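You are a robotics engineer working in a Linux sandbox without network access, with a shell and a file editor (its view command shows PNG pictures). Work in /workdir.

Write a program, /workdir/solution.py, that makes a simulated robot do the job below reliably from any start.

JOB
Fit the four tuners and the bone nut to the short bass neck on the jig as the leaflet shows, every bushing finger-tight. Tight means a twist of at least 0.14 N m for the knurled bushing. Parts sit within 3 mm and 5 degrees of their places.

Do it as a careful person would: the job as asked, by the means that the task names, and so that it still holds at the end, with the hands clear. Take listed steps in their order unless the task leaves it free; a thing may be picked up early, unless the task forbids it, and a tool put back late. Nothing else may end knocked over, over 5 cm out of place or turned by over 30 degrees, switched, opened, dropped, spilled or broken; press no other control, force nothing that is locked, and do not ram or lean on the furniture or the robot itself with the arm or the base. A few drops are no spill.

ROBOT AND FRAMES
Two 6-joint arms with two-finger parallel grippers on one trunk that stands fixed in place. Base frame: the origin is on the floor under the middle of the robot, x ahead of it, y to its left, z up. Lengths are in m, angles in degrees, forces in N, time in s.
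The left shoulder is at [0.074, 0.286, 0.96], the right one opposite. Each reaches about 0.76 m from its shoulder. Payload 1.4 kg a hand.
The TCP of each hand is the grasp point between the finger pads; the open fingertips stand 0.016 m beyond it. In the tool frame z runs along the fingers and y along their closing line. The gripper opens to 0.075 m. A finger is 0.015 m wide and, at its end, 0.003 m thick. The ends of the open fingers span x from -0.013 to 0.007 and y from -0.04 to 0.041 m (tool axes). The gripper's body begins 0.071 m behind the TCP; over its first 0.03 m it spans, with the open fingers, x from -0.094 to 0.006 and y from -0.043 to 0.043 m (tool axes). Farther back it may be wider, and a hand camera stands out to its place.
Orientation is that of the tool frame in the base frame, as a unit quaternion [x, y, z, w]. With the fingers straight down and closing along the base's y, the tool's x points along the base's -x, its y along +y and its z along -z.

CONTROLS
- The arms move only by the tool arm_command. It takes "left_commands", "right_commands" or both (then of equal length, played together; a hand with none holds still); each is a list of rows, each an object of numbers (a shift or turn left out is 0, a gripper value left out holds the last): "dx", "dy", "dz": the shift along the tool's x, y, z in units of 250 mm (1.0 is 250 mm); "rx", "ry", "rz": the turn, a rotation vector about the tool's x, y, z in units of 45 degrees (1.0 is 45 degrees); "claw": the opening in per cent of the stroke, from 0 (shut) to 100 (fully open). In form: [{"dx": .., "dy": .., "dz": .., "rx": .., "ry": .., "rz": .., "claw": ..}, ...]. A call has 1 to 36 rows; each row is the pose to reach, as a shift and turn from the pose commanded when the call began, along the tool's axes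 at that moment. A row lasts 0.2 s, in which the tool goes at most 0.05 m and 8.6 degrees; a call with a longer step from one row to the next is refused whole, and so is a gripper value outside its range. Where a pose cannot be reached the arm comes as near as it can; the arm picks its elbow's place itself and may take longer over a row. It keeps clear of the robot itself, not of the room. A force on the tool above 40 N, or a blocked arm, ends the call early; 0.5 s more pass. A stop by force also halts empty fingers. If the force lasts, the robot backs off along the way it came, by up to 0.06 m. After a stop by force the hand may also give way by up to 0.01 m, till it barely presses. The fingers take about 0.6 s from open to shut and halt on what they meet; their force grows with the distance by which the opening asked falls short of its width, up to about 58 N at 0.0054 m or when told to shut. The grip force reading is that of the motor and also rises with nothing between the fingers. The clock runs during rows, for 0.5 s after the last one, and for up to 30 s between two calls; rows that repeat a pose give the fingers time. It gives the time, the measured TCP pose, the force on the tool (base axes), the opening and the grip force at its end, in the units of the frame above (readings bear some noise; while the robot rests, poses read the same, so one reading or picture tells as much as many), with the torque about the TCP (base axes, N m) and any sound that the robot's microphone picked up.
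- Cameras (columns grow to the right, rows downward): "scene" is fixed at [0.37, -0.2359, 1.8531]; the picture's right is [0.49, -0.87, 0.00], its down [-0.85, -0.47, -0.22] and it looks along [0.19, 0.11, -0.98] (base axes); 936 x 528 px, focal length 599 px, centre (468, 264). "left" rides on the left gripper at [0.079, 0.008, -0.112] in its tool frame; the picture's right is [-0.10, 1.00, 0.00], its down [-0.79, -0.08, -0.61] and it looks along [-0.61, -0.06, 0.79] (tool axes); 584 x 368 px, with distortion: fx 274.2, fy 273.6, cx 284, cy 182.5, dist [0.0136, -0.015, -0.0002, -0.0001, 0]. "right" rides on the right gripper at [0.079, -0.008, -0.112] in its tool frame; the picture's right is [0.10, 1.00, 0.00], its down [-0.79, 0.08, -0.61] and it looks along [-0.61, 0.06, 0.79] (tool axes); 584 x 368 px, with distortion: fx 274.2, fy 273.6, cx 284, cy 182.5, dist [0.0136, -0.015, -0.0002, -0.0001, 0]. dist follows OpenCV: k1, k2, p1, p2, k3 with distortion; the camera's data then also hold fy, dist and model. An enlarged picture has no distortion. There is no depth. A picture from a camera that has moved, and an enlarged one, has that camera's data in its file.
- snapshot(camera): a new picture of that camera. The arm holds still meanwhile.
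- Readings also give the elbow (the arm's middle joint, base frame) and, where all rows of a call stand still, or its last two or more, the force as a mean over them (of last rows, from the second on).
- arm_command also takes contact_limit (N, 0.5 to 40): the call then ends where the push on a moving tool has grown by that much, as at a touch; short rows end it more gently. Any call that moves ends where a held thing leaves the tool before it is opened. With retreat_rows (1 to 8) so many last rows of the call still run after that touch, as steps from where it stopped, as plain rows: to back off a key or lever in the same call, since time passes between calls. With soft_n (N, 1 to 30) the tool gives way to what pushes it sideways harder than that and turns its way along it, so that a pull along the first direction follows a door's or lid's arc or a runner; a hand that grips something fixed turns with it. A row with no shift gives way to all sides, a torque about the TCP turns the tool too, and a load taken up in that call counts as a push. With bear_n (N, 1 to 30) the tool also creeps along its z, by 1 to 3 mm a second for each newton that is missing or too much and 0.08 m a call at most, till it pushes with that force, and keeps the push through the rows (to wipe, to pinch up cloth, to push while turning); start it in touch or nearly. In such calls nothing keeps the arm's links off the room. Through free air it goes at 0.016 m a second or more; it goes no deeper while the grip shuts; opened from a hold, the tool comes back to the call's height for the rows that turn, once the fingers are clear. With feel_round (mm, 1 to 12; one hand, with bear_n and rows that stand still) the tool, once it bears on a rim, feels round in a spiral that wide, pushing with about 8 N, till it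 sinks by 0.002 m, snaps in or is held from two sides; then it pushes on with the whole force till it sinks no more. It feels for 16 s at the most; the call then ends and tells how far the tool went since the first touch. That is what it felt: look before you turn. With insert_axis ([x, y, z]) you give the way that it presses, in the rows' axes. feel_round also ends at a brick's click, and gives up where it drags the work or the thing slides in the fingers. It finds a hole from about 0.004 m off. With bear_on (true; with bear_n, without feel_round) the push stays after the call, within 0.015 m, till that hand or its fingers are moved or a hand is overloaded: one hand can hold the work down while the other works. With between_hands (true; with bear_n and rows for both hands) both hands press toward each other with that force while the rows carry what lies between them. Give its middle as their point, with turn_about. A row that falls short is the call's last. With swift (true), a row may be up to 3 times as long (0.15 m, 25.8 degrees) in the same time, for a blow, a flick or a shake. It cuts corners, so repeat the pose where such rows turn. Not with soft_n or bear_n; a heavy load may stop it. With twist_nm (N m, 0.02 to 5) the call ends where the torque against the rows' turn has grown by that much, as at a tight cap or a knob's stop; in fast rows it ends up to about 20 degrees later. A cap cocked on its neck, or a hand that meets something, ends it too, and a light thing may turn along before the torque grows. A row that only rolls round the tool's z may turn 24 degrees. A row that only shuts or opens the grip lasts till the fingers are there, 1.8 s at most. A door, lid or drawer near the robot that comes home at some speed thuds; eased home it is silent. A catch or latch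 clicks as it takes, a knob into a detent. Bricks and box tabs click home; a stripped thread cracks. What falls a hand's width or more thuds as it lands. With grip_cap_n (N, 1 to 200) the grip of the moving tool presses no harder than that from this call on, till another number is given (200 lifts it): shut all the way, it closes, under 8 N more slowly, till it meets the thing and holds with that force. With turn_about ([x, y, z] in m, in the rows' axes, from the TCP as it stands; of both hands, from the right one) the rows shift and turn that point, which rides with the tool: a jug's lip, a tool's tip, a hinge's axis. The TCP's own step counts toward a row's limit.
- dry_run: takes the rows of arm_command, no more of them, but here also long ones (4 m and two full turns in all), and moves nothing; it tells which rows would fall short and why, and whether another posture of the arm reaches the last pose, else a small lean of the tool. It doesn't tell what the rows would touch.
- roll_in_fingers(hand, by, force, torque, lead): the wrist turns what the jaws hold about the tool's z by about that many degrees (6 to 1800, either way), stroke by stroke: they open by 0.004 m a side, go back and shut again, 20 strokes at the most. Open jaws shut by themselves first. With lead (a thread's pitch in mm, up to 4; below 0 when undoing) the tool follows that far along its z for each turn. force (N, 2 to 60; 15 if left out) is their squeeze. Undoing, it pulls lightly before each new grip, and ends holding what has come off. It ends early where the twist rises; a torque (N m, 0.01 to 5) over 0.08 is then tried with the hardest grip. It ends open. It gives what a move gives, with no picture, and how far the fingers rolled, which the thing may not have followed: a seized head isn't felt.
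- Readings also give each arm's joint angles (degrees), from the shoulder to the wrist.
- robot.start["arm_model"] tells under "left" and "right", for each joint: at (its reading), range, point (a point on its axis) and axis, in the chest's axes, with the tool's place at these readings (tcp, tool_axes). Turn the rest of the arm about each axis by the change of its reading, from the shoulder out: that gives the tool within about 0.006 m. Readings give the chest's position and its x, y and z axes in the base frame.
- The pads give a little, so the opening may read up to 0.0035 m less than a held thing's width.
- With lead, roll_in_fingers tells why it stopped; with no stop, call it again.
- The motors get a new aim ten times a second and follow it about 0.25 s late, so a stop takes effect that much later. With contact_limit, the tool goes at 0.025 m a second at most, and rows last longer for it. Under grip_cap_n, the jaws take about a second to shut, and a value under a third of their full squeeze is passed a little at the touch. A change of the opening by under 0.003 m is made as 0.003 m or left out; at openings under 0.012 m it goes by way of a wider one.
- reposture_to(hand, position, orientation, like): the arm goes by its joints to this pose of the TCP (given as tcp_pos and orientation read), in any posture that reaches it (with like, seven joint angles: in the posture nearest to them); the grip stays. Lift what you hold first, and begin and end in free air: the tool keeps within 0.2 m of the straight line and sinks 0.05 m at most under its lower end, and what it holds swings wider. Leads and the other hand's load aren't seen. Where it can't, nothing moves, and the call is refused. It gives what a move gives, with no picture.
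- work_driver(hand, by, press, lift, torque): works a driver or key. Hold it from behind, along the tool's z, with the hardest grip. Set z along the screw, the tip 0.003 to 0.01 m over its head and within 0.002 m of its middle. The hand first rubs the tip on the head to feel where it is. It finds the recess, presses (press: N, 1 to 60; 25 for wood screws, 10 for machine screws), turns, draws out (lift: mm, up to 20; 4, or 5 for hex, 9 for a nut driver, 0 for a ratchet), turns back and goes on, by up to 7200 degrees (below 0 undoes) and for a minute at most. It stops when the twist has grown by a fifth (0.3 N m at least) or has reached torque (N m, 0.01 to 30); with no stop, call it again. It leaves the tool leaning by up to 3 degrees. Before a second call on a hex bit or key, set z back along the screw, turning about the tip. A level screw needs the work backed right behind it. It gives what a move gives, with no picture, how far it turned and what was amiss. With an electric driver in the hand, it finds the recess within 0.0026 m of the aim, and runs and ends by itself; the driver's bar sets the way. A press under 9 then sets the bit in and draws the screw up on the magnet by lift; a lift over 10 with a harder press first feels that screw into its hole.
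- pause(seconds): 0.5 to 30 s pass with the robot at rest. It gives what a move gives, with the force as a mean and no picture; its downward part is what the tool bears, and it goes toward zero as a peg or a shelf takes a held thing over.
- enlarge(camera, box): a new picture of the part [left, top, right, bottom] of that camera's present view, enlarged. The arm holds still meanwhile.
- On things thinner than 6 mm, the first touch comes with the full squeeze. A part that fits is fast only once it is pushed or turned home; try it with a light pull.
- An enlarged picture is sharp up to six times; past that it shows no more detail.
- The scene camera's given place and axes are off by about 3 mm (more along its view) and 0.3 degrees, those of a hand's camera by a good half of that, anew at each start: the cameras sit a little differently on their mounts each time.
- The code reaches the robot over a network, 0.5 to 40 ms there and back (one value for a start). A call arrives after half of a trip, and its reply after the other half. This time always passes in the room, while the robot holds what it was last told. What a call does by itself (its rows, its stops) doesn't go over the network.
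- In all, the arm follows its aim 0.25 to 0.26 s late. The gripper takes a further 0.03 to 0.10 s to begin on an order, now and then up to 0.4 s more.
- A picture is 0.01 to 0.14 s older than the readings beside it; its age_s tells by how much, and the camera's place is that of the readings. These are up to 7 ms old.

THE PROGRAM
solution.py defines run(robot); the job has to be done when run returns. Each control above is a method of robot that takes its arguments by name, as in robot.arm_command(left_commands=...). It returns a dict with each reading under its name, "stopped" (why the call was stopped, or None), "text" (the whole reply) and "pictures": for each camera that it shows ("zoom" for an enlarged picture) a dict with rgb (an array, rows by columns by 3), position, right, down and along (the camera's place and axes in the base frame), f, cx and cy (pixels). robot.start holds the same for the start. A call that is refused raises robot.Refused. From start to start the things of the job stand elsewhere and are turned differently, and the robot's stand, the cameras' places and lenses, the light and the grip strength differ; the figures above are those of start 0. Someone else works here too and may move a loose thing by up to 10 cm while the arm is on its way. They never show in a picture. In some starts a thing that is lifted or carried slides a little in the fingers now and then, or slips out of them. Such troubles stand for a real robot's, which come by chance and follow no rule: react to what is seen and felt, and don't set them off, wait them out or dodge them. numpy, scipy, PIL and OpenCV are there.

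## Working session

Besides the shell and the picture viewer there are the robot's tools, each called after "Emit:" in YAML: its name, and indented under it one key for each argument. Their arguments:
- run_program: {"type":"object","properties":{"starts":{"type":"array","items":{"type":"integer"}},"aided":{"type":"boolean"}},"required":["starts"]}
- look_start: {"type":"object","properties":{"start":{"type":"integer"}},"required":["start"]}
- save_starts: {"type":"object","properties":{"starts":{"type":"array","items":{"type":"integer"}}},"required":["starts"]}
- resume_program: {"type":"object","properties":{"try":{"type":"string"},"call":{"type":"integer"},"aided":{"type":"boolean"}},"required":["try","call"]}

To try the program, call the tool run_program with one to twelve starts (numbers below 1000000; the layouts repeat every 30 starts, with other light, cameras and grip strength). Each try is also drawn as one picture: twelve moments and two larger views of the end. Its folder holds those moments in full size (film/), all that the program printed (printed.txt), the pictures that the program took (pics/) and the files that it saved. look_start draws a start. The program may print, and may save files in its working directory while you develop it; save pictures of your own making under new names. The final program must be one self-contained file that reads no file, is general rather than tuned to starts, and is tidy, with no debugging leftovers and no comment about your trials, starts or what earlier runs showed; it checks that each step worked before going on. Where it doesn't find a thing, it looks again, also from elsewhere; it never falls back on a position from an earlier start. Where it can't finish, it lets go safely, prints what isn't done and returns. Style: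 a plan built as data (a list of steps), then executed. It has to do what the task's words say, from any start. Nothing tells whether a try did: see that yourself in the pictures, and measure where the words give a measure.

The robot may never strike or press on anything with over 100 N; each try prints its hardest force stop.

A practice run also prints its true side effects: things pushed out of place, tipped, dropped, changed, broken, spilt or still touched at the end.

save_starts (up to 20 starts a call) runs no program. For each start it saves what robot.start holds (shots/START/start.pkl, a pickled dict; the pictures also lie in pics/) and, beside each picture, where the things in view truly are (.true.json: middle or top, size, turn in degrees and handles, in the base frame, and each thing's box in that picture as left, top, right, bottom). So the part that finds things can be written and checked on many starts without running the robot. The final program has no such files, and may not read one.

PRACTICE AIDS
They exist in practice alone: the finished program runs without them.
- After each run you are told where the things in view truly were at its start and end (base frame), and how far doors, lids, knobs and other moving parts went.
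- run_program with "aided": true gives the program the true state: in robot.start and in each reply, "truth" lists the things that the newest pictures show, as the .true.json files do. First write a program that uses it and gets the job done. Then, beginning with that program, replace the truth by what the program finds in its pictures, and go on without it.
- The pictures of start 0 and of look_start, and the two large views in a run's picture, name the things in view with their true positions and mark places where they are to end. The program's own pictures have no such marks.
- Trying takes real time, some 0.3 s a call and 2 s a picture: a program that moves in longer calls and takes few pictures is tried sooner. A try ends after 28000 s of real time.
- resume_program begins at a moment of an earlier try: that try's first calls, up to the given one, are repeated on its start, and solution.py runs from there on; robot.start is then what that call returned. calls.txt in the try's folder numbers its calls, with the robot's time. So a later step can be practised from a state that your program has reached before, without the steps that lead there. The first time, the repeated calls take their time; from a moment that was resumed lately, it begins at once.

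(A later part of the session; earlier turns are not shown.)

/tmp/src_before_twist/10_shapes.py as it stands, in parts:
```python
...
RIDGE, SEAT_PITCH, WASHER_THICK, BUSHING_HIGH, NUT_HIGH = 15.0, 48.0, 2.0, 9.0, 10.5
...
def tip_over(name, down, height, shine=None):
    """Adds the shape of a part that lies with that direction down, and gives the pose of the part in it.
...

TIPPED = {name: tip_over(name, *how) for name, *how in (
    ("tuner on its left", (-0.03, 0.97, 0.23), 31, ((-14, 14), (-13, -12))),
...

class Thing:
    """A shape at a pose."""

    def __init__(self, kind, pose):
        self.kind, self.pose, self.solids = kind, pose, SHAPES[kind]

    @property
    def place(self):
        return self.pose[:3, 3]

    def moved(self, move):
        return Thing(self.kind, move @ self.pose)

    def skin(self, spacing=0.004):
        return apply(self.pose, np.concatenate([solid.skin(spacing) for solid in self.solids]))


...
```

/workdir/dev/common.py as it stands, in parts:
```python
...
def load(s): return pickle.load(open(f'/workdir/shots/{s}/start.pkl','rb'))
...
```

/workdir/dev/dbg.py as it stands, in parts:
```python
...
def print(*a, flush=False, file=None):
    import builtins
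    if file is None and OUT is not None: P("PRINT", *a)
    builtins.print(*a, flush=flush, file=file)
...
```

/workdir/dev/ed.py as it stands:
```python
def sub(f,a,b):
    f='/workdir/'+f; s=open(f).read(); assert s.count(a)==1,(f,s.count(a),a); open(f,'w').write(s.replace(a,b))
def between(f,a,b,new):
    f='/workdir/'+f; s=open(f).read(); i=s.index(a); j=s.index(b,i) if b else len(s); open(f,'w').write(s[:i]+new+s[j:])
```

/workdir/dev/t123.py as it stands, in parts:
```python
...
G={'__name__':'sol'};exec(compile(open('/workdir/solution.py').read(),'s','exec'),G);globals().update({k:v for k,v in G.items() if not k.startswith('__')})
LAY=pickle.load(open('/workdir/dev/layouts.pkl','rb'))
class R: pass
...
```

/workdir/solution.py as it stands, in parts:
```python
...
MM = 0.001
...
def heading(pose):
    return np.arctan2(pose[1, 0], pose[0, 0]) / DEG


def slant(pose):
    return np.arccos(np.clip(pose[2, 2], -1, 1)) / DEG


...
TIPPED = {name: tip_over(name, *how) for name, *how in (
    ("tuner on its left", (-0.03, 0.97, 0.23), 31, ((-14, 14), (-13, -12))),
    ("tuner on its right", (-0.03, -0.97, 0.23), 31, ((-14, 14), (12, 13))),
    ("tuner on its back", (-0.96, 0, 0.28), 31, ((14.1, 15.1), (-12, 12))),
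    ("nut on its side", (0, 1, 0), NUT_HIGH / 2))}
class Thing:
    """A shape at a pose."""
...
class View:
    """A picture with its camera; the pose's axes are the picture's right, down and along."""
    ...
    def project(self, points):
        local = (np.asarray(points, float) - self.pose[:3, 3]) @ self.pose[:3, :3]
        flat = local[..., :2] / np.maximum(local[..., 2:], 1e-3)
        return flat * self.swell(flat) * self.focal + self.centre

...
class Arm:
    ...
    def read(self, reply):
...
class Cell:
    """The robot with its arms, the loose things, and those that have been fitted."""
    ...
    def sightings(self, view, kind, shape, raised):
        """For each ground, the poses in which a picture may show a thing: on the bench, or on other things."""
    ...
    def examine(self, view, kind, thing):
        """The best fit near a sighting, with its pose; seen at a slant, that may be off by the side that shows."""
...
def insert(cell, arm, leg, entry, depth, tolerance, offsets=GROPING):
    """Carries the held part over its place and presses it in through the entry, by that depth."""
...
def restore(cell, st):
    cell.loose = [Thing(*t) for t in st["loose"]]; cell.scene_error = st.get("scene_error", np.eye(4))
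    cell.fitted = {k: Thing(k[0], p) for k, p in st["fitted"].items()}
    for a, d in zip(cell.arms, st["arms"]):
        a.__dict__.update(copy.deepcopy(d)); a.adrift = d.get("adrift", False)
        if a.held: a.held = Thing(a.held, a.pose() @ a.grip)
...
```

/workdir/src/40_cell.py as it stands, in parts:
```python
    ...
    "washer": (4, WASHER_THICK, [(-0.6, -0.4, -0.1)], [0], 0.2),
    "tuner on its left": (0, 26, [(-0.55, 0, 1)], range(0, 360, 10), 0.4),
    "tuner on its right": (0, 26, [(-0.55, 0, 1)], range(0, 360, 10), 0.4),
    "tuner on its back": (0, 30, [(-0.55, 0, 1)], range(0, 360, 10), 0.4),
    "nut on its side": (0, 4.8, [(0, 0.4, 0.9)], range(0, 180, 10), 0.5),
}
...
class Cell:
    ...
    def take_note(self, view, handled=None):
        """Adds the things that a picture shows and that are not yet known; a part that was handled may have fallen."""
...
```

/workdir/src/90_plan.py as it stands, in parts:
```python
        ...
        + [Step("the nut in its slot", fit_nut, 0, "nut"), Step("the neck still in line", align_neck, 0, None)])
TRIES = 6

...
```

```bash
cd /workdir; for f in runs/049*/log.txt; do echo -n "$(echo $f | cut -c15-17): "; awk '/STEP tuner/{printf " | "} / press /&&/part/{printf "p"} /TWIST/{printf "T"} /PRINT/{printf "!"}' $f; echo; done; grep -E "TRUE|TWIST| press |refit" runs/049_start252/log.txt | sed -n '/TWIST/,$p' | cut -c1-210 | head -70
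```

```text
240:  | ppT | pT | ppTpTpTpTpTpTpTpT!ppT | pTpTpTpTpTpT
241:  | !pTpTpT | pT | ppTpTpT | pT
242:  | p | pT | pTpTpTpTpTpTpTpT!ppTpTpTpTpTpTpTpT!ppTpT | pTpTpTpT
243:  | pTpT | pT | pTpT | pTpTpTpTpT
246:  | ppT | !ppT | pTpTpTpT | ppTpT
248:  | pT | pT | pTpT | ppT
249:  | ppT | p!pT | pTpTpTpTpTpTpTpT!ppTpTpTpTpTpTpTpT!ppTpTpTpTpTpTpTpT!ppTpTpTpTpTpTpTpT | !!!!!pppT
252:  | pTpTpTpTpTpTpTpT | pTpTpT | pTpTpTpTpTpTpTpT!ppTpTpTpTpTpTpTpT!ppTpTpTpTpTpTpTpT!ppTpTpTpTpTpTpTpT!ppTpTpTpT | pTpT
253:  | pTpT | pT | pTpT | pT
258:  | pT | pT | pTpTpT | pT
[47 85s] TWIST [ 6.8  2.9 -1.2  0.3 -2.1 -0.5] F [-4.  -0.2  2.5] w 10.9
[48 85s] TRUE post [([0.589, 0.145, 0.755], 0)] [(-86.0, 3, 0.736, 0.792), (-168.0, 0, 0.428, 0.766), (-7.0, 0, 0.495, 0.766), (171.0, 0, 0.493, 0.766)]
[49 85s]  refit tuner [-0.  -0.1  0.  -0.1  0.1 -0. ] q 0.59 n 101 at [ 9.2  5.  23.9]
[51 87s]  refit tuner [ 0.1  0.   0.1  0.1 -0.3 -0.1] q 0.56 n 97 at [ 6.1  5.5 25.1]
[54 89s]  refit tuner [-0.  -0.  -0.  -0.   0.1 -0.5] q 0.57 n 100 at [-0.7 -1.  28.8]
[55 92s]  press [-1.4  0.3 -4.8 -0.   0.5  0. ] of 10.8 F [-2.6, 0.2, 1.7] part [709.5 408.   24. ]
[56 92s]  refit tuner [-0.1  0.  -0.1  0.   0.2 -0. ] q 0.60 n 94 at [-2.3 -1.  24.1]
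[58 93s]  refit tuner [-0.  0. -0.  0.  0.  0.] q 0.59 n 96 at [-1.5 -1.  24.1]
[59 93s] TRUE pre [([0.589, 0.145, 0.755], 0)] [(-85.0, 1, 0.726, 0.791), (-168.0, 0, 0.428, 0.766), (-7.0, 0, 0.495, 0.766), (171.0, 0, 0.493, 0.766)]
[61 109s] TWIST [ 7.2  1.5 -1.8  0.1 -2.1 -0.4] F [-4.3 -0.2  1.8] w 10.9
[62 109s] TRUE post [([0.589, 0.145, 0.755], 0)] [(-86.0, 2, 0.734, 0.791), (-168.0, 0, 0.428, 0.766), (-7.0, 0, 0.495, 0.766), (171.0, 0, 0.493, 0.766)]
[63 109s]  refit tuner [ 0.1  0.1  0.1  0.1 -0.3  0.1] q 0.58 n 97 at [ 7.   1.3 23.6]
[65 111s]  refit tuner [-0.  -0.1 -0.  -0.1  0.1 -0.4] q 0.57 n 100 at [ 7.   2.3 37.4]
[69 115s]  refit tuner [ 0.1 -0.   0.1 -0.  -0.2 -0.2] q 0.59 n 98 at [ 4.   0.8 32. ]
[70 117s]  press [-2.2 -0.6 -8.5 -0.1  0.8 -0. ] of 14.0 F [-1.4, -0.3, 1.0] part [713.3 409.   23.4]
[71 117s]  refit tuner [-0.   0.  -0.1  0.1  0.  -0. ] q 0.57 n 96 at [ 1.6  0.4 23.6]
[73 119s]  refit tuner [-0.   0.  -0.   0.   0.1 -0.1] q 0.56 n 97 at [ 2.3  0.6 23.2]
[74 119s] TRUE pre [([0.589, 0.145, 0.755], 0)] [(-85.0, 0, 0.73, 0.79), (-168.0, 0, 0.428, 0.766), (-7.0, 0, 0.495, 0.766), (171.0, 0, 0.493, 0.766)]
[76 134s] TWIST [ 8.1  0.3 -0.9  0.  -2.4 -1. ] F [-4.1 -0.4  1.6] w 10.9
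[77 134s] TRUE post [([0.589, 0.145, 0.755], 0)] [(-87.0, 3, 0.739, 0.792), (-168.0, 0, 0.428, 0.766), (-7.0, 0, 0.495, 0.766), (171.0, 0, 0.493, 0.766)]
[78 134s]  refit tuner [-0.1  0.   0.  -0.   0.3  0.3] q 0.57 n 98 at [11.7  1.7 23.6]
[80 136s]  refit tuner [-0.  -0.1  0.  -0.1  0.1 -0. ] q 0.57 n 102 at [11.   2.2 35.8]
[83 138s]  refit tuner [ 0.1  0.  -0.   0.  -0.2  0. ] q 0.56 n 101 at [-0.8 -2.4 32.5]
[84 141s]  press [-2.1 -0.2 -7.6 -0.1  0.7 -0. ] of 14.5 F [-3.4, -0.3, 2.0] part [708.5 406.1  24.8]
[85 141s]  refit tuner [ 0.   0.  -0.   0.1  0.   0.3] q 0.61 n 99 at [-3.2 -3.  24.6]
[87 142s]  refit tuner [-0.   0.  -0.   0.   0.1  0.1] q 0.63 n 95 at [-2.3 -3.2 24.1]
[88 142s] TRUE pre [([0.589, 0.145, 0.755], 0)] [(-85.0, 0, 0.726, 0.791), (-168.0, 0, 0.428, 0.766), (-7.0, 0, 0.495, 0.766), (171.0, 0, 0.493, 0.766)]
[90 158s] TWIST [ 5.9 -0.3 -1.1 -0.  -1.6 -0.6] F [-4.5  0.2  2.6] w 10.9
[91 158s] TRUE post [([0.589, 0.145, 0.755], 0)] [(-86.0, 1, 0.731, 0.792), (-168.0, 0, 0.428, 0.766), (-7.0, 0, 0.495, 0.766), (171.0, 0, 0.493, 0.766)]
[92 158s]  refit tuner [ 0.2  0.   0.2  0.1 -0.4  0.1] q 0.60 n 100 at [ 4.7 -2.3 24.1]
[94 160s]  refit tuner [-0.2 -0.1 -0.1 -0.1  0.4 -0.2] q 0.59 n 102 at [ 4.8 -1.8 34.6]
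[99 165s]  refit tuner [ 0.1  0.   0.1 -0.  -0.2 -0.1] q 0.61 n 100 at [ 0.7  0.7 30.1]
[100 167s]  press [-1.7  0.  -6.3 -0.   0.6  0. ] of 12.1 F [-4.8, -0.6, 1.6] part [710.6 409.4  23.7]
[101 167s]  refit tuner [-0.1 -0.  -0.1  0.   0.1  0.1] q 0.62 n 99 at [-1.   0.5 24.1]
[103 168s]  refit tuner [-0.  -0.   0.  -0.   0.1  0. ] q 0.61 n 99 at [-0.3  0.4 24.2]
[104 168s] TRUE pre [([0.589, 0.145, 0.755], 0)] [(-85.0, 0, 0.727, 0.791), (-168.0, 0, 0.428, 0.766), (-7.0, 0, 0.495, 0.766), (171.0, 0, 0.493, 0.766)]
[106 184s] TWIST [ 6.7  2.3 -0.9  0.  -2.2 -0.6] F [-3.1 -0.3  2.2] w 10.9
[107 184s] TRUE post [([0.589, 0.145, 0.755], 0)] [(-86.0, 2, 0.735, 0.792), (-168.0, 0, 0.428, 0.766), (-7.0, 0, 0.495, 0.766), (171.0, 0, 0.493, 0.766)]
[108 184s]  refit tuner [-0.1 -0.1  0.  -0.1  0.2 -0.1] q 0.60 n 101 at [ 7.7  3.4 24.3]
[110 186s]  refit tuner [-0.  -0.1  0.  -0.1  0.1 -0.1] q 0.56 n 102 at [ 6.5  3.7 32.7]
[114 189s]  refit tuner [ 0.   0.  -0.   0.  -0.1 -0.1] q 0.56 n 101 at [ 1.1 -1.5 30.1]
[115 192s]  press [-1.9  0.1 -6.3 -0.1  0.6  0. ] of 12.1 F [-2.9, -0.4, 1.8] part [710.7 407.4  23.7]
[116 192s]  refit tuner [ 0.   0.  -0.   0.  -0.1  0.2] q 0.60 n 100 at [-0.7 -1.6 24.2]
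[118 193s]  refit tuner [0. 0. 0. 0. 0. 0.] q 0.58 n 100 at [ 0.3 -1.5 24.1]
[119 193s] TRUE pre [([0.589, 0.145, 0.755], 0)] [(-86.0, 1, 0.728, 0.791), (-168.0, 0, 0.428, 0.766), (-7.0, 0, 0.495, 0.766), (171.0, 0, 0.493, 0.766)]
[121 209s] TWIST [ 8.9  0.8 -0.9  0.3 -2.8 -0.6] F [-4.  -0.8  1.5] w 10.9
[122 209s] TRUE post [([0.589, 0.145, 0.755], 0)] [(-86.0, 3, 0.738, 0.792), (-168.0, 0, 0.428, 0.766), (-7.0, 0, 0.495, 0.766), (171.0, 0, 0.493, 0.766)]
[123 209s]  refit tuner [-0.2 -0.  -0.  -0.1  0.4 -0.2] q 0.57 n 102 at [10.7 -0.3 24.3]
[125 211s]  refit tuner [-0.  -0.  -0.1 -0.1  0.1  0. ] q 0.60 n 102 at [ 7.4 -0.1 25.4]
[127 212s]  refit tuner [ 0.1 -0.   0.  -0.  -0.2 -0. ] q 0.56 n 101 at [-2.3 -3.5 31.3]
[132 217s]  refit tuner [ 0.   0.  -0.   0.  -0.  -0.1] q 0.54 n 102 at [-2.6 -3.3 31. ]
[133 220s]  press [-2.   0.1 -6.8 -0.1  0.6  0. ] of 13.0 F [-4.9, 0.0, 2.0] part [706.9 405.5  24.1]
[134 220s]  refit tuner [-0.   0.  -0.   0.   0.1  0. ] q 0.57 n 101 at [-4.8 -3.7 24.3]
[136 221s]  refit tuner [ 0.1 -0.   0.  -0.  -0.1  0.1] q 0.63 n 91 at [-2.8 -4.  24.1]
[137 221s] TRUE pre [([0.589, 0.145, 0.755], 0)] [(-85.0, 1, 0.725, 0.791), (-168.0, 0, 0.428, 0.766), (-7.0, 0, 0.495, 0.766), (171.0, 0, 0.493, 0.766)]
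[139 237s] TWIST [ 5.9 -0.7 -1.1  0.1 -1.7 -0.7] F [-3.5  0.5  1.9] w 10.9
[140 237s] TRUE post [([0.589, 0.145, 0.755], 0)] [(-86.0, 1, 0.731, 0.791), (-168.0, 0, 0.428, 0.766), (-7.0, 0, 0.495, 0.766), (171.0, 0, 0.493, 0.766)]
[141 237s]  refit tuner [ 0.2  0.   0.1  0.1 -0.4 -0. ] q 0.61 n 102 at [ 4.4 -3.2 24. ]
[143 238s]  refit tuner [-0.2 -0.  -0.1  0.   0.3 -0.1] q 0.56 n 103 at [ 1.6 -2.5 26.9]
[145 240s]  refit tuner [-0.1 -0.  -0.1 -0.   0.1  0. ] q 0.55 n 103 at [ 3.7  1.2 28.4]
[146 243s]  press [-1.5 -0.2 -5.2 -0.1  0.5 -0. ] of 10.4 F [-4.0, -0.7, 1.4] part [713.8 409.7  23.1]
[147 243s]  refit tuner [-0.   0.   0.  -0.   0.1 -0.1] q 0.59 n 102 at [ 1.6  0.8 23.4]
[149 244s]  refit tuner [-0.   0.1 -0.   0.1  0.   0.1] q 0.56 n 102 at [ 2.1  1.  23.2]
[150 244s] TRUE pre [([0.589, 0.145, 0.755], 0)] [(-85.0, 1, 0.731, 0.79), (-168.0, 0, 0.428, 0.766), (-7.0, 0, 0.495, 0.766), (171.0, 0, 0.493, 0.766)]
[152 260s] TWIST [-0.1 -1.5 -6.7  0.2  0.1 -1.5] F [-5.8 -0.2  2.7] w 10.9
[153 260s] TRUE post [([0.589, 0.145, 0.755], 0)] [(-88.0, 2, 0.731, 0.784), (-168.0, 0, 0.428, 0.766), (-7.0, 0, 0.495, 0.766), (171.0, 0, 0.493, 0.766)]
[154 260s]  refit tuner [-0.2 -0.1 -0.1 -0.1  0.4 -0.4] q 0.62 n 80 at [ 2.5  0.2 17.1]
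[158 264s]  refit tuner [ 0.2 -0.1  0.2  0.  -0.   0.3] q 0.68 n 107 at [ 0.2 -0.1 18.2]
[160 271s]  refit tuner [ 0.4  0.9  0.  -0.  -0.   0.3] q 0.64 n 129 at [-217.6  -41.7    0. ]
[163 274s]  refit tuner [ 0.4  0.4  0.  -0.   0.  -0.2] q 0.59 n 113 at [-217.2  -41.3    0. ]
```

```bash
cd /workdir; sed -n '/STEP tuner 4/,$p' runs/049_start249/log.txt | grep -v -E " look |TRUE" | cut -c1-200 | head -60; python - <<'E'
import pickle
L=pickle.load(open('/workdir/runs/049_start249/log.pkl','rb'))
for e in L:
    if e['tag']=='panorama':
        T=e['truth'];T=T['things'] if isinstance(T,dict) else T
        print(e['n'],[(t['centre'],t['yaw'],t['tilt']) for t in T if t['name']=='bass tuner'])
E
```

```text
[714 1263s] STEP tuner 4 in its pocket
[714 1263s] LEG tuner left 482,350 y-10 l48 -> 699,133 y-12 l48 w 11.8 tilt 0.0 last cost 1.0 cpu 1.8
[716 1269s]  refit tuner [-1.6 -3.4 -0.  -0.  -0.   1. ] q 0.58 n 128 at [-218.5   78.8   -0. ]
[717 1271s]  settle [-7.4 -7.7 -2.7 -0.1  0.7 -0.2] -> [ 2.3  0.9  2.9  0.  -0.6 -0.2] 1 steps 
[719 1273s]  refit tuner [ 2.  -0.3  0.  -0.   0.  -0.7] q 0.64 n 116 at [-216.6   78.5    0. ]
[724 1279s]  settle [ 3.7  0.8 -5.8 -0.1 -0.1 -1. ] -> [ 0.6 -0.2 -0.5 -0.8  0.7 -0.5] 5 steps 
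[725 1281s]  fingers 4.8 -> 11.1  32 N
[727 1286s]   ! stopped in row 12 (left hand): the held thing left the tool; the commanded pose is now the measured one []
[727 1286s]   HALT time_s: 1286.1 | left_tcp_pos: [0.6654, 0.1831, 0.8794] | left_orientation: [0.152, 0.881, -0.05, 0.446] | left_ft_force: [0.6, 0.2, -0.5] | left_moment: [0.0, -0.01, 0.01] | left_g
[727 1286s] PRINT tuner 4 in its pocket: the left arm was stopped: stopped in row 12 (left hand): the held thing left the tool; the commanded pose is now the measured one
[729 1288s]  fingers 16.1 -> 16.0  0 N
[734 1298s] ABOVE tuner False q 0.26 n 268
[774 1456s] SURVEY [('bushing', 4), ('washer', 4), ('neck', 1), ('rest', 1), ('nut', 1)]
[774 1456s] PRINT tuner 4 in its pocket: no loose tuner is to be seen
[776 1461s]  fingers 75.0 -> 75.0  0 N
[780 1469s] ABOVE tuner False q 0.26 n 268
[814 1626s] SURVEY [('bushing', 4), ('washer', 4), ('neck', 1), ('rest', 1), ('nut', 1)]
[814 1626s] PRINT tuner 4 in its pocket: no loose tuner is to be seen
[816 1632s]  fingers 75.0 -> 75.0  0 N
[820 1639s] ABOVE tuner False q 0.26 n 268
[837 1700s] SURVEY [('bushing', 4), ('washer', 4), ('neck', 1), ('rest', 1), ('nut', 1), ('tuner', 1)]
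[837 1700s] LEG tuner left 629,222 y20 l32 -> 511,274 y-96 l32 w 11.8 tilt 0 stage cost 5.1 cpu 4.8
[839 1708s]  refit tuner [0. 0. 0. 0. 0. 0.] q 0.15 n 70 at [-72.4 -43.4   0. ]
[839 1708s] PRINT tuner 4 in its pocket: the tuner is not where it was
[841 1711s]  fingers 45.6 -> 45.6  0 N
[845 1720s] ABOVE tuner False q 0.27 n 268
[862 1781s] SURVEY [('bushing', 4), ('washer', 4), ('neck', 1), ('rest', 1), ('nut', 1), ('tuner', 1)]
[862 1781s] LEG tuner left 629,230 y-58 l52 -> 699,134 y-18 l52 w 11.8 tilt 0.0 last cost 2.0 cpu 1.5
[864 1786s]  refit tuner [0. 0. 0. 0. 0. 0.] q 0.16 n 85 at [-72.2 -43.2   0. ]
[864 1786s] PRINT tuner 4 in its pocket: the tuner is not where it was
[866 1789s]  fingers 45.7 -> 45.6  0 N
[870 1798s] ABOVE tuner False q 0.27 n 268
[879 1798s] SURVEY [('bushing', 4), ('washer', 4), ('neck', 1), ('rest', 1), ('tuner on its right', 1), ('nut', 1)]
[879 1798s] LEG tuner on its right left 571,213 y56 l52 -> 494,211 y-128 l51 w 11.8 tilt 0 last cost 1.6 cpu 0.0
[881 1822s]  refit tuner on its right [-1.  -1.2 -0.   0.   0.  -1.3] q 0.57 n 128 at [-130.   -46.9   22. ]
[881 1822s]  settle [ 1.  -1.2  3.2 -0.  -0.6 -0.8]
[883 1825s]  refit tuner on its right [-0.2  0.2 -0.   0.  -0.  -0.7] q 0.57 n 115 at [-130.2  -46.7   22. ]
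[884 1827s]  settle [ 1.7 -1.4 -4.3 -0.2 -0.8 -1.6] -> [ 0.6  0.1 -0.1 -0.2 -1.3 -0.6] 1 steps 
[885 1829s]  fingers 4.8 -> 10.9  33 N
[888 1837s]  refit tuner [ 0.3  0.5  0.2  0.5 -0.3  0.1] q 0.44 n 96 at [-207.1  -41.8   14.9]
[890 1840s]  settle [ 8.9 -9.3  0.1 -1.5 -2.9 -1.1] -> [-0.1 -0.9 -0.2  0.4 -0.6 -0.3] 2 steps 
[891 1842s]  press [ -4.6   3.2 -14.    1.    1.6   0. ] of 15.2 F [-0.7, 1.0, 2.0] part [501.5 220.6   1.2]
[893 1845s]  fingers 26.9 -> 26.9  1 N
[906 1856s] SURVEY [('bushing', 4), ('washer', 4), ('neck', 1), ('rest', 1), ('nut', 1), ('tuner', 1)]
[906 1856s] LEG tuner left 502,219 y-37 l0 -> 500,218 y-102 l0 w 11.8 tilt 0 stage cost 4.0 cpu 6.9
[908 1884s]  refit tuner [ 0.1 -0.3  0.   0.   0.  -0.1] q 0.61 n 124 at [-205.  -47.    0.]
[909 1885s]  settle [-2.8  0.4  2.4  0.4  0.7 -0.1] -> [ 0.4 -0.1  1.3  0.3  0.  -0. ] 1 steps 
[911 1887s]  refit tuner [ 0.2 -0.   0.   0.   0.   0.2] q 0.60 n 148 at [-204.8  -47.     0. ]
[912 1889s]  settle [ 1.5 -0.4 -3.2  0.4  0.2  0.2] -> [ 1.  -0.3 -0.1  0.4  0.3  0.2] 1 steps 
[913 1891s]  fingers 4.8 -> 10.9  36 N
[916 1895s]  refit tuner [ 0.3  0.2  0.   0.1 -0.2 -0.3] q 0.62 n 128 at [-205.5  -45.6   16.8]
[917 1897s]  settle [ 8.3 -3.5 -1.8 -0.2 -1.8  0.1] -> [ 0.1  0.7 -1.3  0.8 -0.1  0.2] 1 steps 
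[918 1899s]  press [ -6.3   1.9 -16.6   0.6   2.   -0. ] of 16.3 F [-0.9, -0.1, 0.5] part [500.2 219.4  -0.3]
[920 1902s]  fingers 26.9 -> 26.9  0 N
[922 1905s] LEG tuner left 498,213 y66 l52 -> 698,133 y-6 l52 w 11.8 tilt 0.0 last cost 1.0 cpu 2.7
[924 1913s]  refit tuner [ 0.4  0.7  0.  -0.  -0.  -0.1] q 0.60 n 131 at [-204.5  -46.8    0. ]
[926 1916s]  settle [ 3.4 -1.1  5.5  0.1 -1.  -0.3] -> [-0.4 -0.6  0.5  0.3 -0.3  0. ] 2 steps 
[928 1918s]  refit tuner [-0.1  0.1 -0.  -0.  -0.  -0.5] q 0.58 n 110 at [-204.6  -46.7   -0. ]
[929 1919s]  settle [-1.1  0.1 -6.   0.4 -0.1 -0.4] -> [ 0.  -0.1  0.6  0.2 -0.5 -0.3] 1 steps 
[930 1922s]  fingers 4.8 -> 11.1  32 N
14 [([0.48, 0.217, 0.766], 96.0, 0), ([0.488, 0.343, 0.766], 116.0, 0), ([0.489, 0.16, 0.766], -76.0, 0), ([0.49, 0.054, 0.766], -105.0, 0)]
106 [([0.73, 0.266, 0.784], -88.0, 0), ([0.514, 0.348, 0.766], -88.0, 0), ([0.489, 0.16, 0.766], -76.0, 0), ([0.49, 0.054, 0.766], -105.0, 0)]
280 [([0.73, 0.266, 0.784], -88.0, 0), ([0.514, 0.348, 0.766], -88.0, 0), ([0.73, 0.22, 0.784], -89.0, 0), ([0.489, 0.054, 0.766], -104.0, 0)]
417 [([0.73, 0.266, 0.784], -88.0, 0), ([0.514, 0.348, 0.766], -88.0, 0), ([0.73, 0.22, 0.784], -89.0, 0), ([0.488, 0.055, 0.766], -104.0, 0)]
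570 [([0.73, 0.266, 0.784], -88.0, 0), ([0.514, 0.348, 0.766], -88.0, 0), ([0.73, 0.22, 0.784], -89.0, 0), ([0.486, 0.054, 0.766], -104.0, 0)]
743 [([0.73, 0.266, 0.784], -88.0, 0), ([0.598, 0.209, 0.775], 51.0, 90), ([0.73, 0.22, 0.784], -89.0, 0), ([0.73, 0.176, 0.784], -88.0, 0)]
789 [([0.73, 0.266, 0.784], -88.0, 0), ([0.598, 0.209, 0.775], 51.0, 90), ([0.73, 0.22, 0.784], -89.0, 0), ([0.73, 0.176, 0.784], -88.0, 0)]
829 [([0.73, 0.266, 0.784], -88.0, 0), ([0.598, 0.209, 0.775], 51.0, 90), ([0.73, 0.22, 0.784], -89.0, 0), ([0.73, 0.176, 0.784], -88.0, 0)]
854 [([0.73, 0.266, 0.784], -88.0, 0), ([0.598, 0.209, 0.775], 51.0, 90), ([0.73, 0.22, 0.784], -89.0, 0), ([0.73, 0.176, 0.784], -88.0, 0)]
879 [([0.73, 0.266, 0.784], -88.0, 0), ([0.598, 0.209, 0.775], 51.0, 90), ([0.73, 0.22, 0.784], -89.0, 0), ([0.73, 0.176, 0.784], -88.0, 0)]
906 [([0.73, 0.266, 0.784], -88.0, 0), ([0.49, 0.232, 0.766], 47.0, 0), ([0.73, 0.176, 0.784], -88.0, 0)]
```

```bash
cd /workdir; cat > dev/t130.py <<'E'
import pickle,sys,glob,numpy as np,time
G={'__name__':'sol'};exec(compile(open('/workdir/solution.py').read(),'s','exec'),G);globals().update({k:v for k,v in G.items() if not k.startswith('__')})
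class R: pass
r=R();r.start=pickle.load(open('/workdir/shots/0/start.pkl','rb'))
def unpack(p):
    v=View.__new__(View);v.rgb=cv2.imdecode(p['jpg'],1);v.size=np.array(v.rgb.shape[1::-1]);v.focal,v.centre,v.bend,v.pose,v.blurred=p['focal'],p['centre'],p['bend'],p['pose'],{};return v
L=pickle.load(open('/workdir/runs/049_start249/log.pkl','rb'))
full=[e for e in L if e['n']==839][0]
tiles=[]
for e in L:
    if e['tag']=='panorama' and e['n'] in (743,879):
        cell=Cell(r);restore(cell,e['state']);v=unpack(e['view'])
        cell.loose=[Thing(*t) for t in full['state']['loose'] if t[0] in('neck','rest')]
        c=v.project(np.array([.598,.209,.775])).astype(int);tiles.append(cv2.resize(v.rgb[c[1]-90:c[1]+90,c[0]-110:c[0]+110],None,fx=4,fy=4,interpolation=cv2.INTER_CUBIC))
        for kind in list(TIPPED)[:3]:
          for raised in (False,True):
            for poses in cell.sightings(v,kind,kind,raised):
                for i,(pose,score) in enumerate(poses[:6]):
                    if np.linalg.norm(pose[:2,3]-[.58,.215])<.04:
                        fit,p=cell.examine(v,kind,Thing(kind,pose));print(e['n'],kind,raised,i,p[:3,3]/MM,'%.0f slant %.0f score %.2f q %.2f n %d'%(heading(p),slant(p),score,fit.quality,fit.count))
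cv2.imwrite('/tmp/v.png',np.hstack(tiles)[...,::-1])
E
time python dev/t130.py
```

```text
743 tuner on its left True 1 [577.4 220.2 762. ] -122 slant 0 score 0.74 q 0.56 n 159
743 tuner on its left True 5 [570.7 244.8 762. ] 131 slant 0 score 0.43 q 0.33 n 139
743 tuner on its right True 1 [577.4 220.2 762. ] -122 slant 0 score 0.74 q 0.60 n 160
743 tuner on its right True 5 [572.7 242.5 762. ] 131 slant 0 score 0.43 q 0.38 n 138
743 tuner on its back True 1 [578.2 220.2 762. ] -127 slant 0 score 0.81 q 0.54 n 145
743 tuner on its back True 4 [576.4 243.  762. ] 120 slant 0 score 0.44 q 0.36 n 120
743 tuner on its back True 5 [593.  222.9 762. ] -9 slant 0 score 0.44 q 0.33 n 122
879 tuner on its left True 1 [577.4 220.4 762. ] -122 slant 0 score 0.74 q 0.56 n 159
879 tuner on its left True 5 [573.  242.9 762. ] 131 slant 0 score 0.43 q 0.30 n 141
879 tuner on its right True 1 [577.3 220.3 762. ] -122 slant 0 score 0.74 q 0.59 n 160
879 tuner on its right True 5 [570.4 244.3 762. ] 131 slant 0 score 0.43 q 0.40 n 139
879 tuner on its back True 1 [576.7 221.3 762. ] -127 slant 0 score 0.82 q 0.55 n 146
879 tuner on its back True 4 [576.5 243.1 762. ] 120 slant 0 score 0.44 q 0.34 n 119
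879 tuner on its back True 5 [596.4 221.3 762. ] -9 slant 0 score 0.44 q 0.32 n 118
real	0m14.637s
user	0m13.795s
sys	0m0.321s
```

View /tmp/v.png

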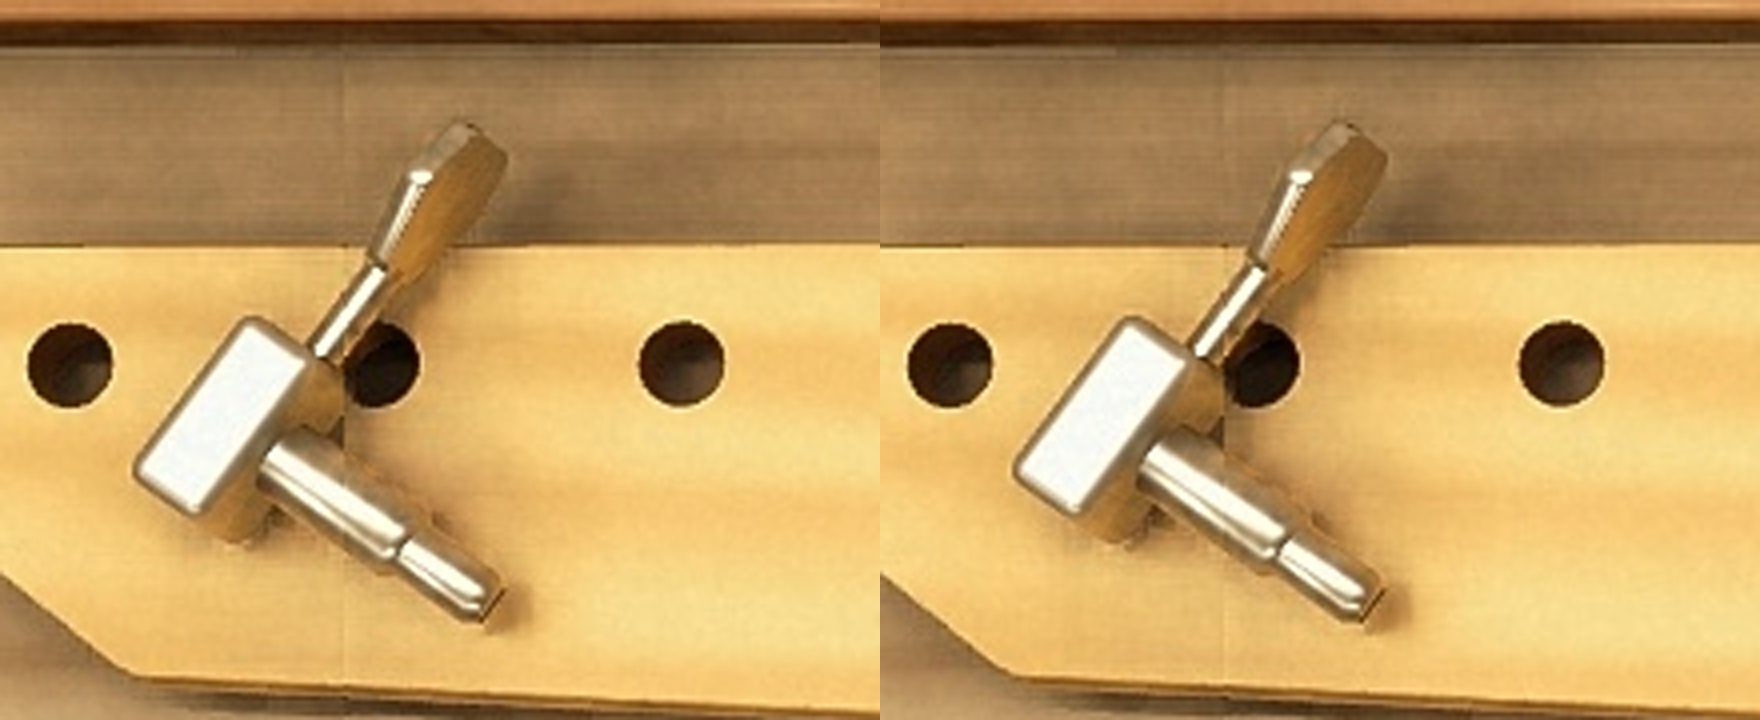

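```bash
cd /workdir; cat > /tmp/p.py <<'E'
import sys; sys.path.insert(0,'/workdir/dev')
from ed import *
between('src/10_shapes.py','TIPPED = {','\n\nclass Thing','''LEFT_FACE, RIGHT_FACE, FRONT_FACE = ((-14, 14), (-13, -12)), ((-14, 14), (12, 13)), ((14.1, 15.1), (-12, 12))
TIPPED = {name: tip_over(name, *how) for name, *how in (
    ("tuner on its left", (-0.03, 0.97, 0.23), 31, LEFT_FACE),
    ("tuner on its right", (-0.03, -0.97, 0.23), 31, RIGHT_FACE),
    ("tuner flat on its left", (-0.05, 1, 0), 31, LEFT_FACE),
    ("tuner flat on its right", (-0.05, -1, 0), 31, RIGHT_FACE),
    ("tuner on its back", (-0.96, 0, 0.28), 31, FRONT_FACE),
    ("nut on its side", (0, 1, 0), NUT_HIGH / 2))}
''')
between('src/40_cell.py','    "tuner on its left": (0','    "nut on its side"','''    **dict.fromkeys(TIPPED, (0, 26, [(-0.55, 0, 1)], range(0, 360, 10), 0.4)),
    "tuner on its back": (0, 30, [(-0.55, 0, 1)], range(0, 360, 10), 0.4),
''')
sub('src/90_plan.py','TRIES = 6','TRIES = 8')
E
python /tmp/p.py; python dev/build.py dev/dbg.py; sed -i 's/list(TIPPED)\[:3\]/list(TIPPED)[:5]/; s/in (743,879)/in (743,)/' dev/t130.py; python dev/t130.py; cat > dev/t131.py <<'E'
import pickle,sys,glob,numpy as np,time
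G={'__name__':'sol'};exec(compile(open('/workdir/solution.py').read(),'s','exec'),G);globals().update({k:v for k,v in G.items() if not k.startswith('__')})
class R: pass
r=R();r.start=pickle.load(open('/workdir/shots/0/start.pkl','rb'))
def unpack(p):
    v=View.__new__(View);v.rgb=cv2.imdecode(p['jpg'],1);v.size=np.array(v.rgb.shape[1::-1]);v.focal,v.centre,v.bend,v.pose,v.blurred=p['focal'],p['centre'],p['bend'],p['pose'],{};return v
for run in sys.argv[1:]:
    L=pickle.load(open(f'/workdir/runs/{run}/log.pkl','rb'))
    for e in [e for e in L if e['tag']=='panorama'][-1:]:
        cell=Cell(r);restore(cell,e['state']);v=unpack(e['view']);cell.loose=[];t=time.process_time()
        cell.take_note(v,'tuner')
        print(run,e['n'],[k[0][0] for k in cell.fitted],[(t.kind,(t.place/MM).round().tolist(),round(heading(t.pose))) for t in cell.loose if 'tuner' in t.kind],'cpu %.0f'%(time.process_time()-t),flush=True)
E
(python dev/t131.py 049_start24{0,1,2,3,6} 046_start18{0,1,2} > /tmp/a.txt &  python dev/t131.py 049_start2{48,52,53,58} 046_start18{3,4,5,6} > /tmp/b.txt; wait); cat /tmp/a.txt /tmp/b.txt
```

```text
built 2313 lines
743 tuner on its left True 1 [577.4 220.2 762. ] -122 slant 0 score 0.74 q 0.56 n 159
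743 tuner on its left True 5 [570.7 244.8 762. ] 131 slant 0 score 0.43 q 0.33 n 139
743 tuner on its right True 1 [577.4 220.2 762. ] -122 slant 0 score 0.74 q 0.60 n 160
743 tuner on its right True 5 [572.7 242.5 762. ] 131 slant 0 score 0.43 q 0.38 n 138
743 tuner on its back True 1 [578.2 220.2 762. ] -127 slant 0 score 0.81 q 0.54 n 145
743 tuner on its back True 4 [576.4 243.  762. ] 120 slant 0 score 0.44 q 0.36 n 120
743 tuner on its back True 5 [593.  222.9 762. ] -9 slant 0 score 0.44 q 0.33 n 122
049_start240 284 ['j', 't', 't'] [('tuner', [426.0, -99.0, 740.0], -99), ('tuner', [447.0, 19.0, 740.0], 1)] cpu 25
049_start241 37 ['j'] [('tuner', [394.0, 312.0, 740.0], 22), ('tuner', [428.0, 211.0, 740.0], -180), ('tuner', [419.0, 447.0, 740.0], -19), ('tuner', [417.0, 527.0, 740.0], -93)] cpu 24
049_start242 361 ['j', 't', 't'] [('tuner', [387.0, 313.0, 740.0], -8), ('tuner', [402.0, 404.0, 740.0], 91)] cpu 24
049_start243 14 ['j'] [('tuner', [361.0, 418.0, 740.0], -8), ('tuner', [361.0, 231.0, 740.0], 0), ('tuner', [339.0, 349.0, 740.0], 9), ('tuner', [432.0, 535.0, 740.0], 2)] cpu 26
049_start246 80 ['j', 't'] [('tuner', [493.0, 153.0, 740.0], 176), ('tuner', [471.0, 308.0, 740.0], 101), ('tuner', [543.0, 187.0, 740.0], 164)] cpu 27
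046_start180 121 ['j'] [('tuner', [490.0, 134.0, 740.0], -88), ('tuner', [420.0, -94.0, 740.0], -99), ('tuner', [468.0, 18.0, 740.0], -157), ('tuner', [586.0, 188.0, 740.0], 50)] cpu 27
046_start181 156 ['j'] [('tuner', [446.0, 217.0, 740.0], 180), ('tuner', [412.0, 318.0, 740.0], 21), ('tuner', [464.0, 450.0, 740.0], -144), ('tuner', [437.0, 533.0, 740.0], -94)] cpu 27
046_start182 163 ['j'] [('tuner on its right', [527.0, 436.0, 740.0], -107), ('tuner', [414.0, 213.0, 740.0], 121), ('tuner', [388.0, 318.0, 740.0], -6), ('tuner', [590.0, 372.0, 740.0], 9)] cpu 27
049_start248 14 ['j'] [('tuner', [447.0, 230.0, 740.0], -52), ('tuner', [447.0, 473.0, 740.0], -139), ('tuner', [530.0, 509.0, 740.0], -29), ('tuner', [522.0, 191.0, 740.0], 89)] cpu 27
049_start252 829 ['j', 't', 't'] [('tuner', [494.0, 250.0, 740.0], -99), ('tuner', [426.0, 353.0, 740.0], -78)] cpu 24
049_start253 14 ['j'] [('tuner', [388.0, 218.0, 740.0], -180), ('tuner', [370.0, 280.0, 740.0], 10), ('tuner', [386.0, 388.0, 740.0], 146), ('tuner', [346.0, 470.0, 740.0], 87)] cpu 25
049_start258 14 ['j'] [('tuner', [459.0, 234.0, 740.0], -13), ('tuner', [461.0, 315.0, 740.0], 115), ('tuner', [459.0, 132.0, 740.0], 79), ('tuner', [573.0, 413.0, 740.0], -15)] cpu 26
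046_start183 251 ['j'] [('tuner', [357.0, 232.0, 740.0], 0), ('tuner', [334.0, 350.0, 740.0], 9), ('tuner', [356.0, 419.0, 740.0], -8), ('tuner', [512.0, 469.0, 740.0], -58)] cpu 28
046_start184 375 ['j'] [('tuner flat on its right', [493.0, 516.0, 740.0], 96), ('tuner', [403.0, 275.0, 740.0], -78), ('tuner', [411.0, 532.0, 740.0], 30), ('tuner', [515.0, 424.0, 740.0], 10)] cpu 27
046_start185 136 ['j'] [('tuner', [397.0, 392.0, 740.0], -39), ('tuner', [411.0, 308.0, 740.0], -103), ('tuner', [373.0, 186.0, 740.0], -93), ('tuner', [621.0, 414.0, 758.0], 75)] cpu 43
046_start186 248 ['j'] [('tuner', [494.0, 226.0, 740.0], 161), ('tuner', [471.0, 311.0, 740.0], 100), ('tuner', [492.0, 156.0, 740.0], 176), ('tuner', [666.0, 371.0, 758.0], 14)] cpu 32
```

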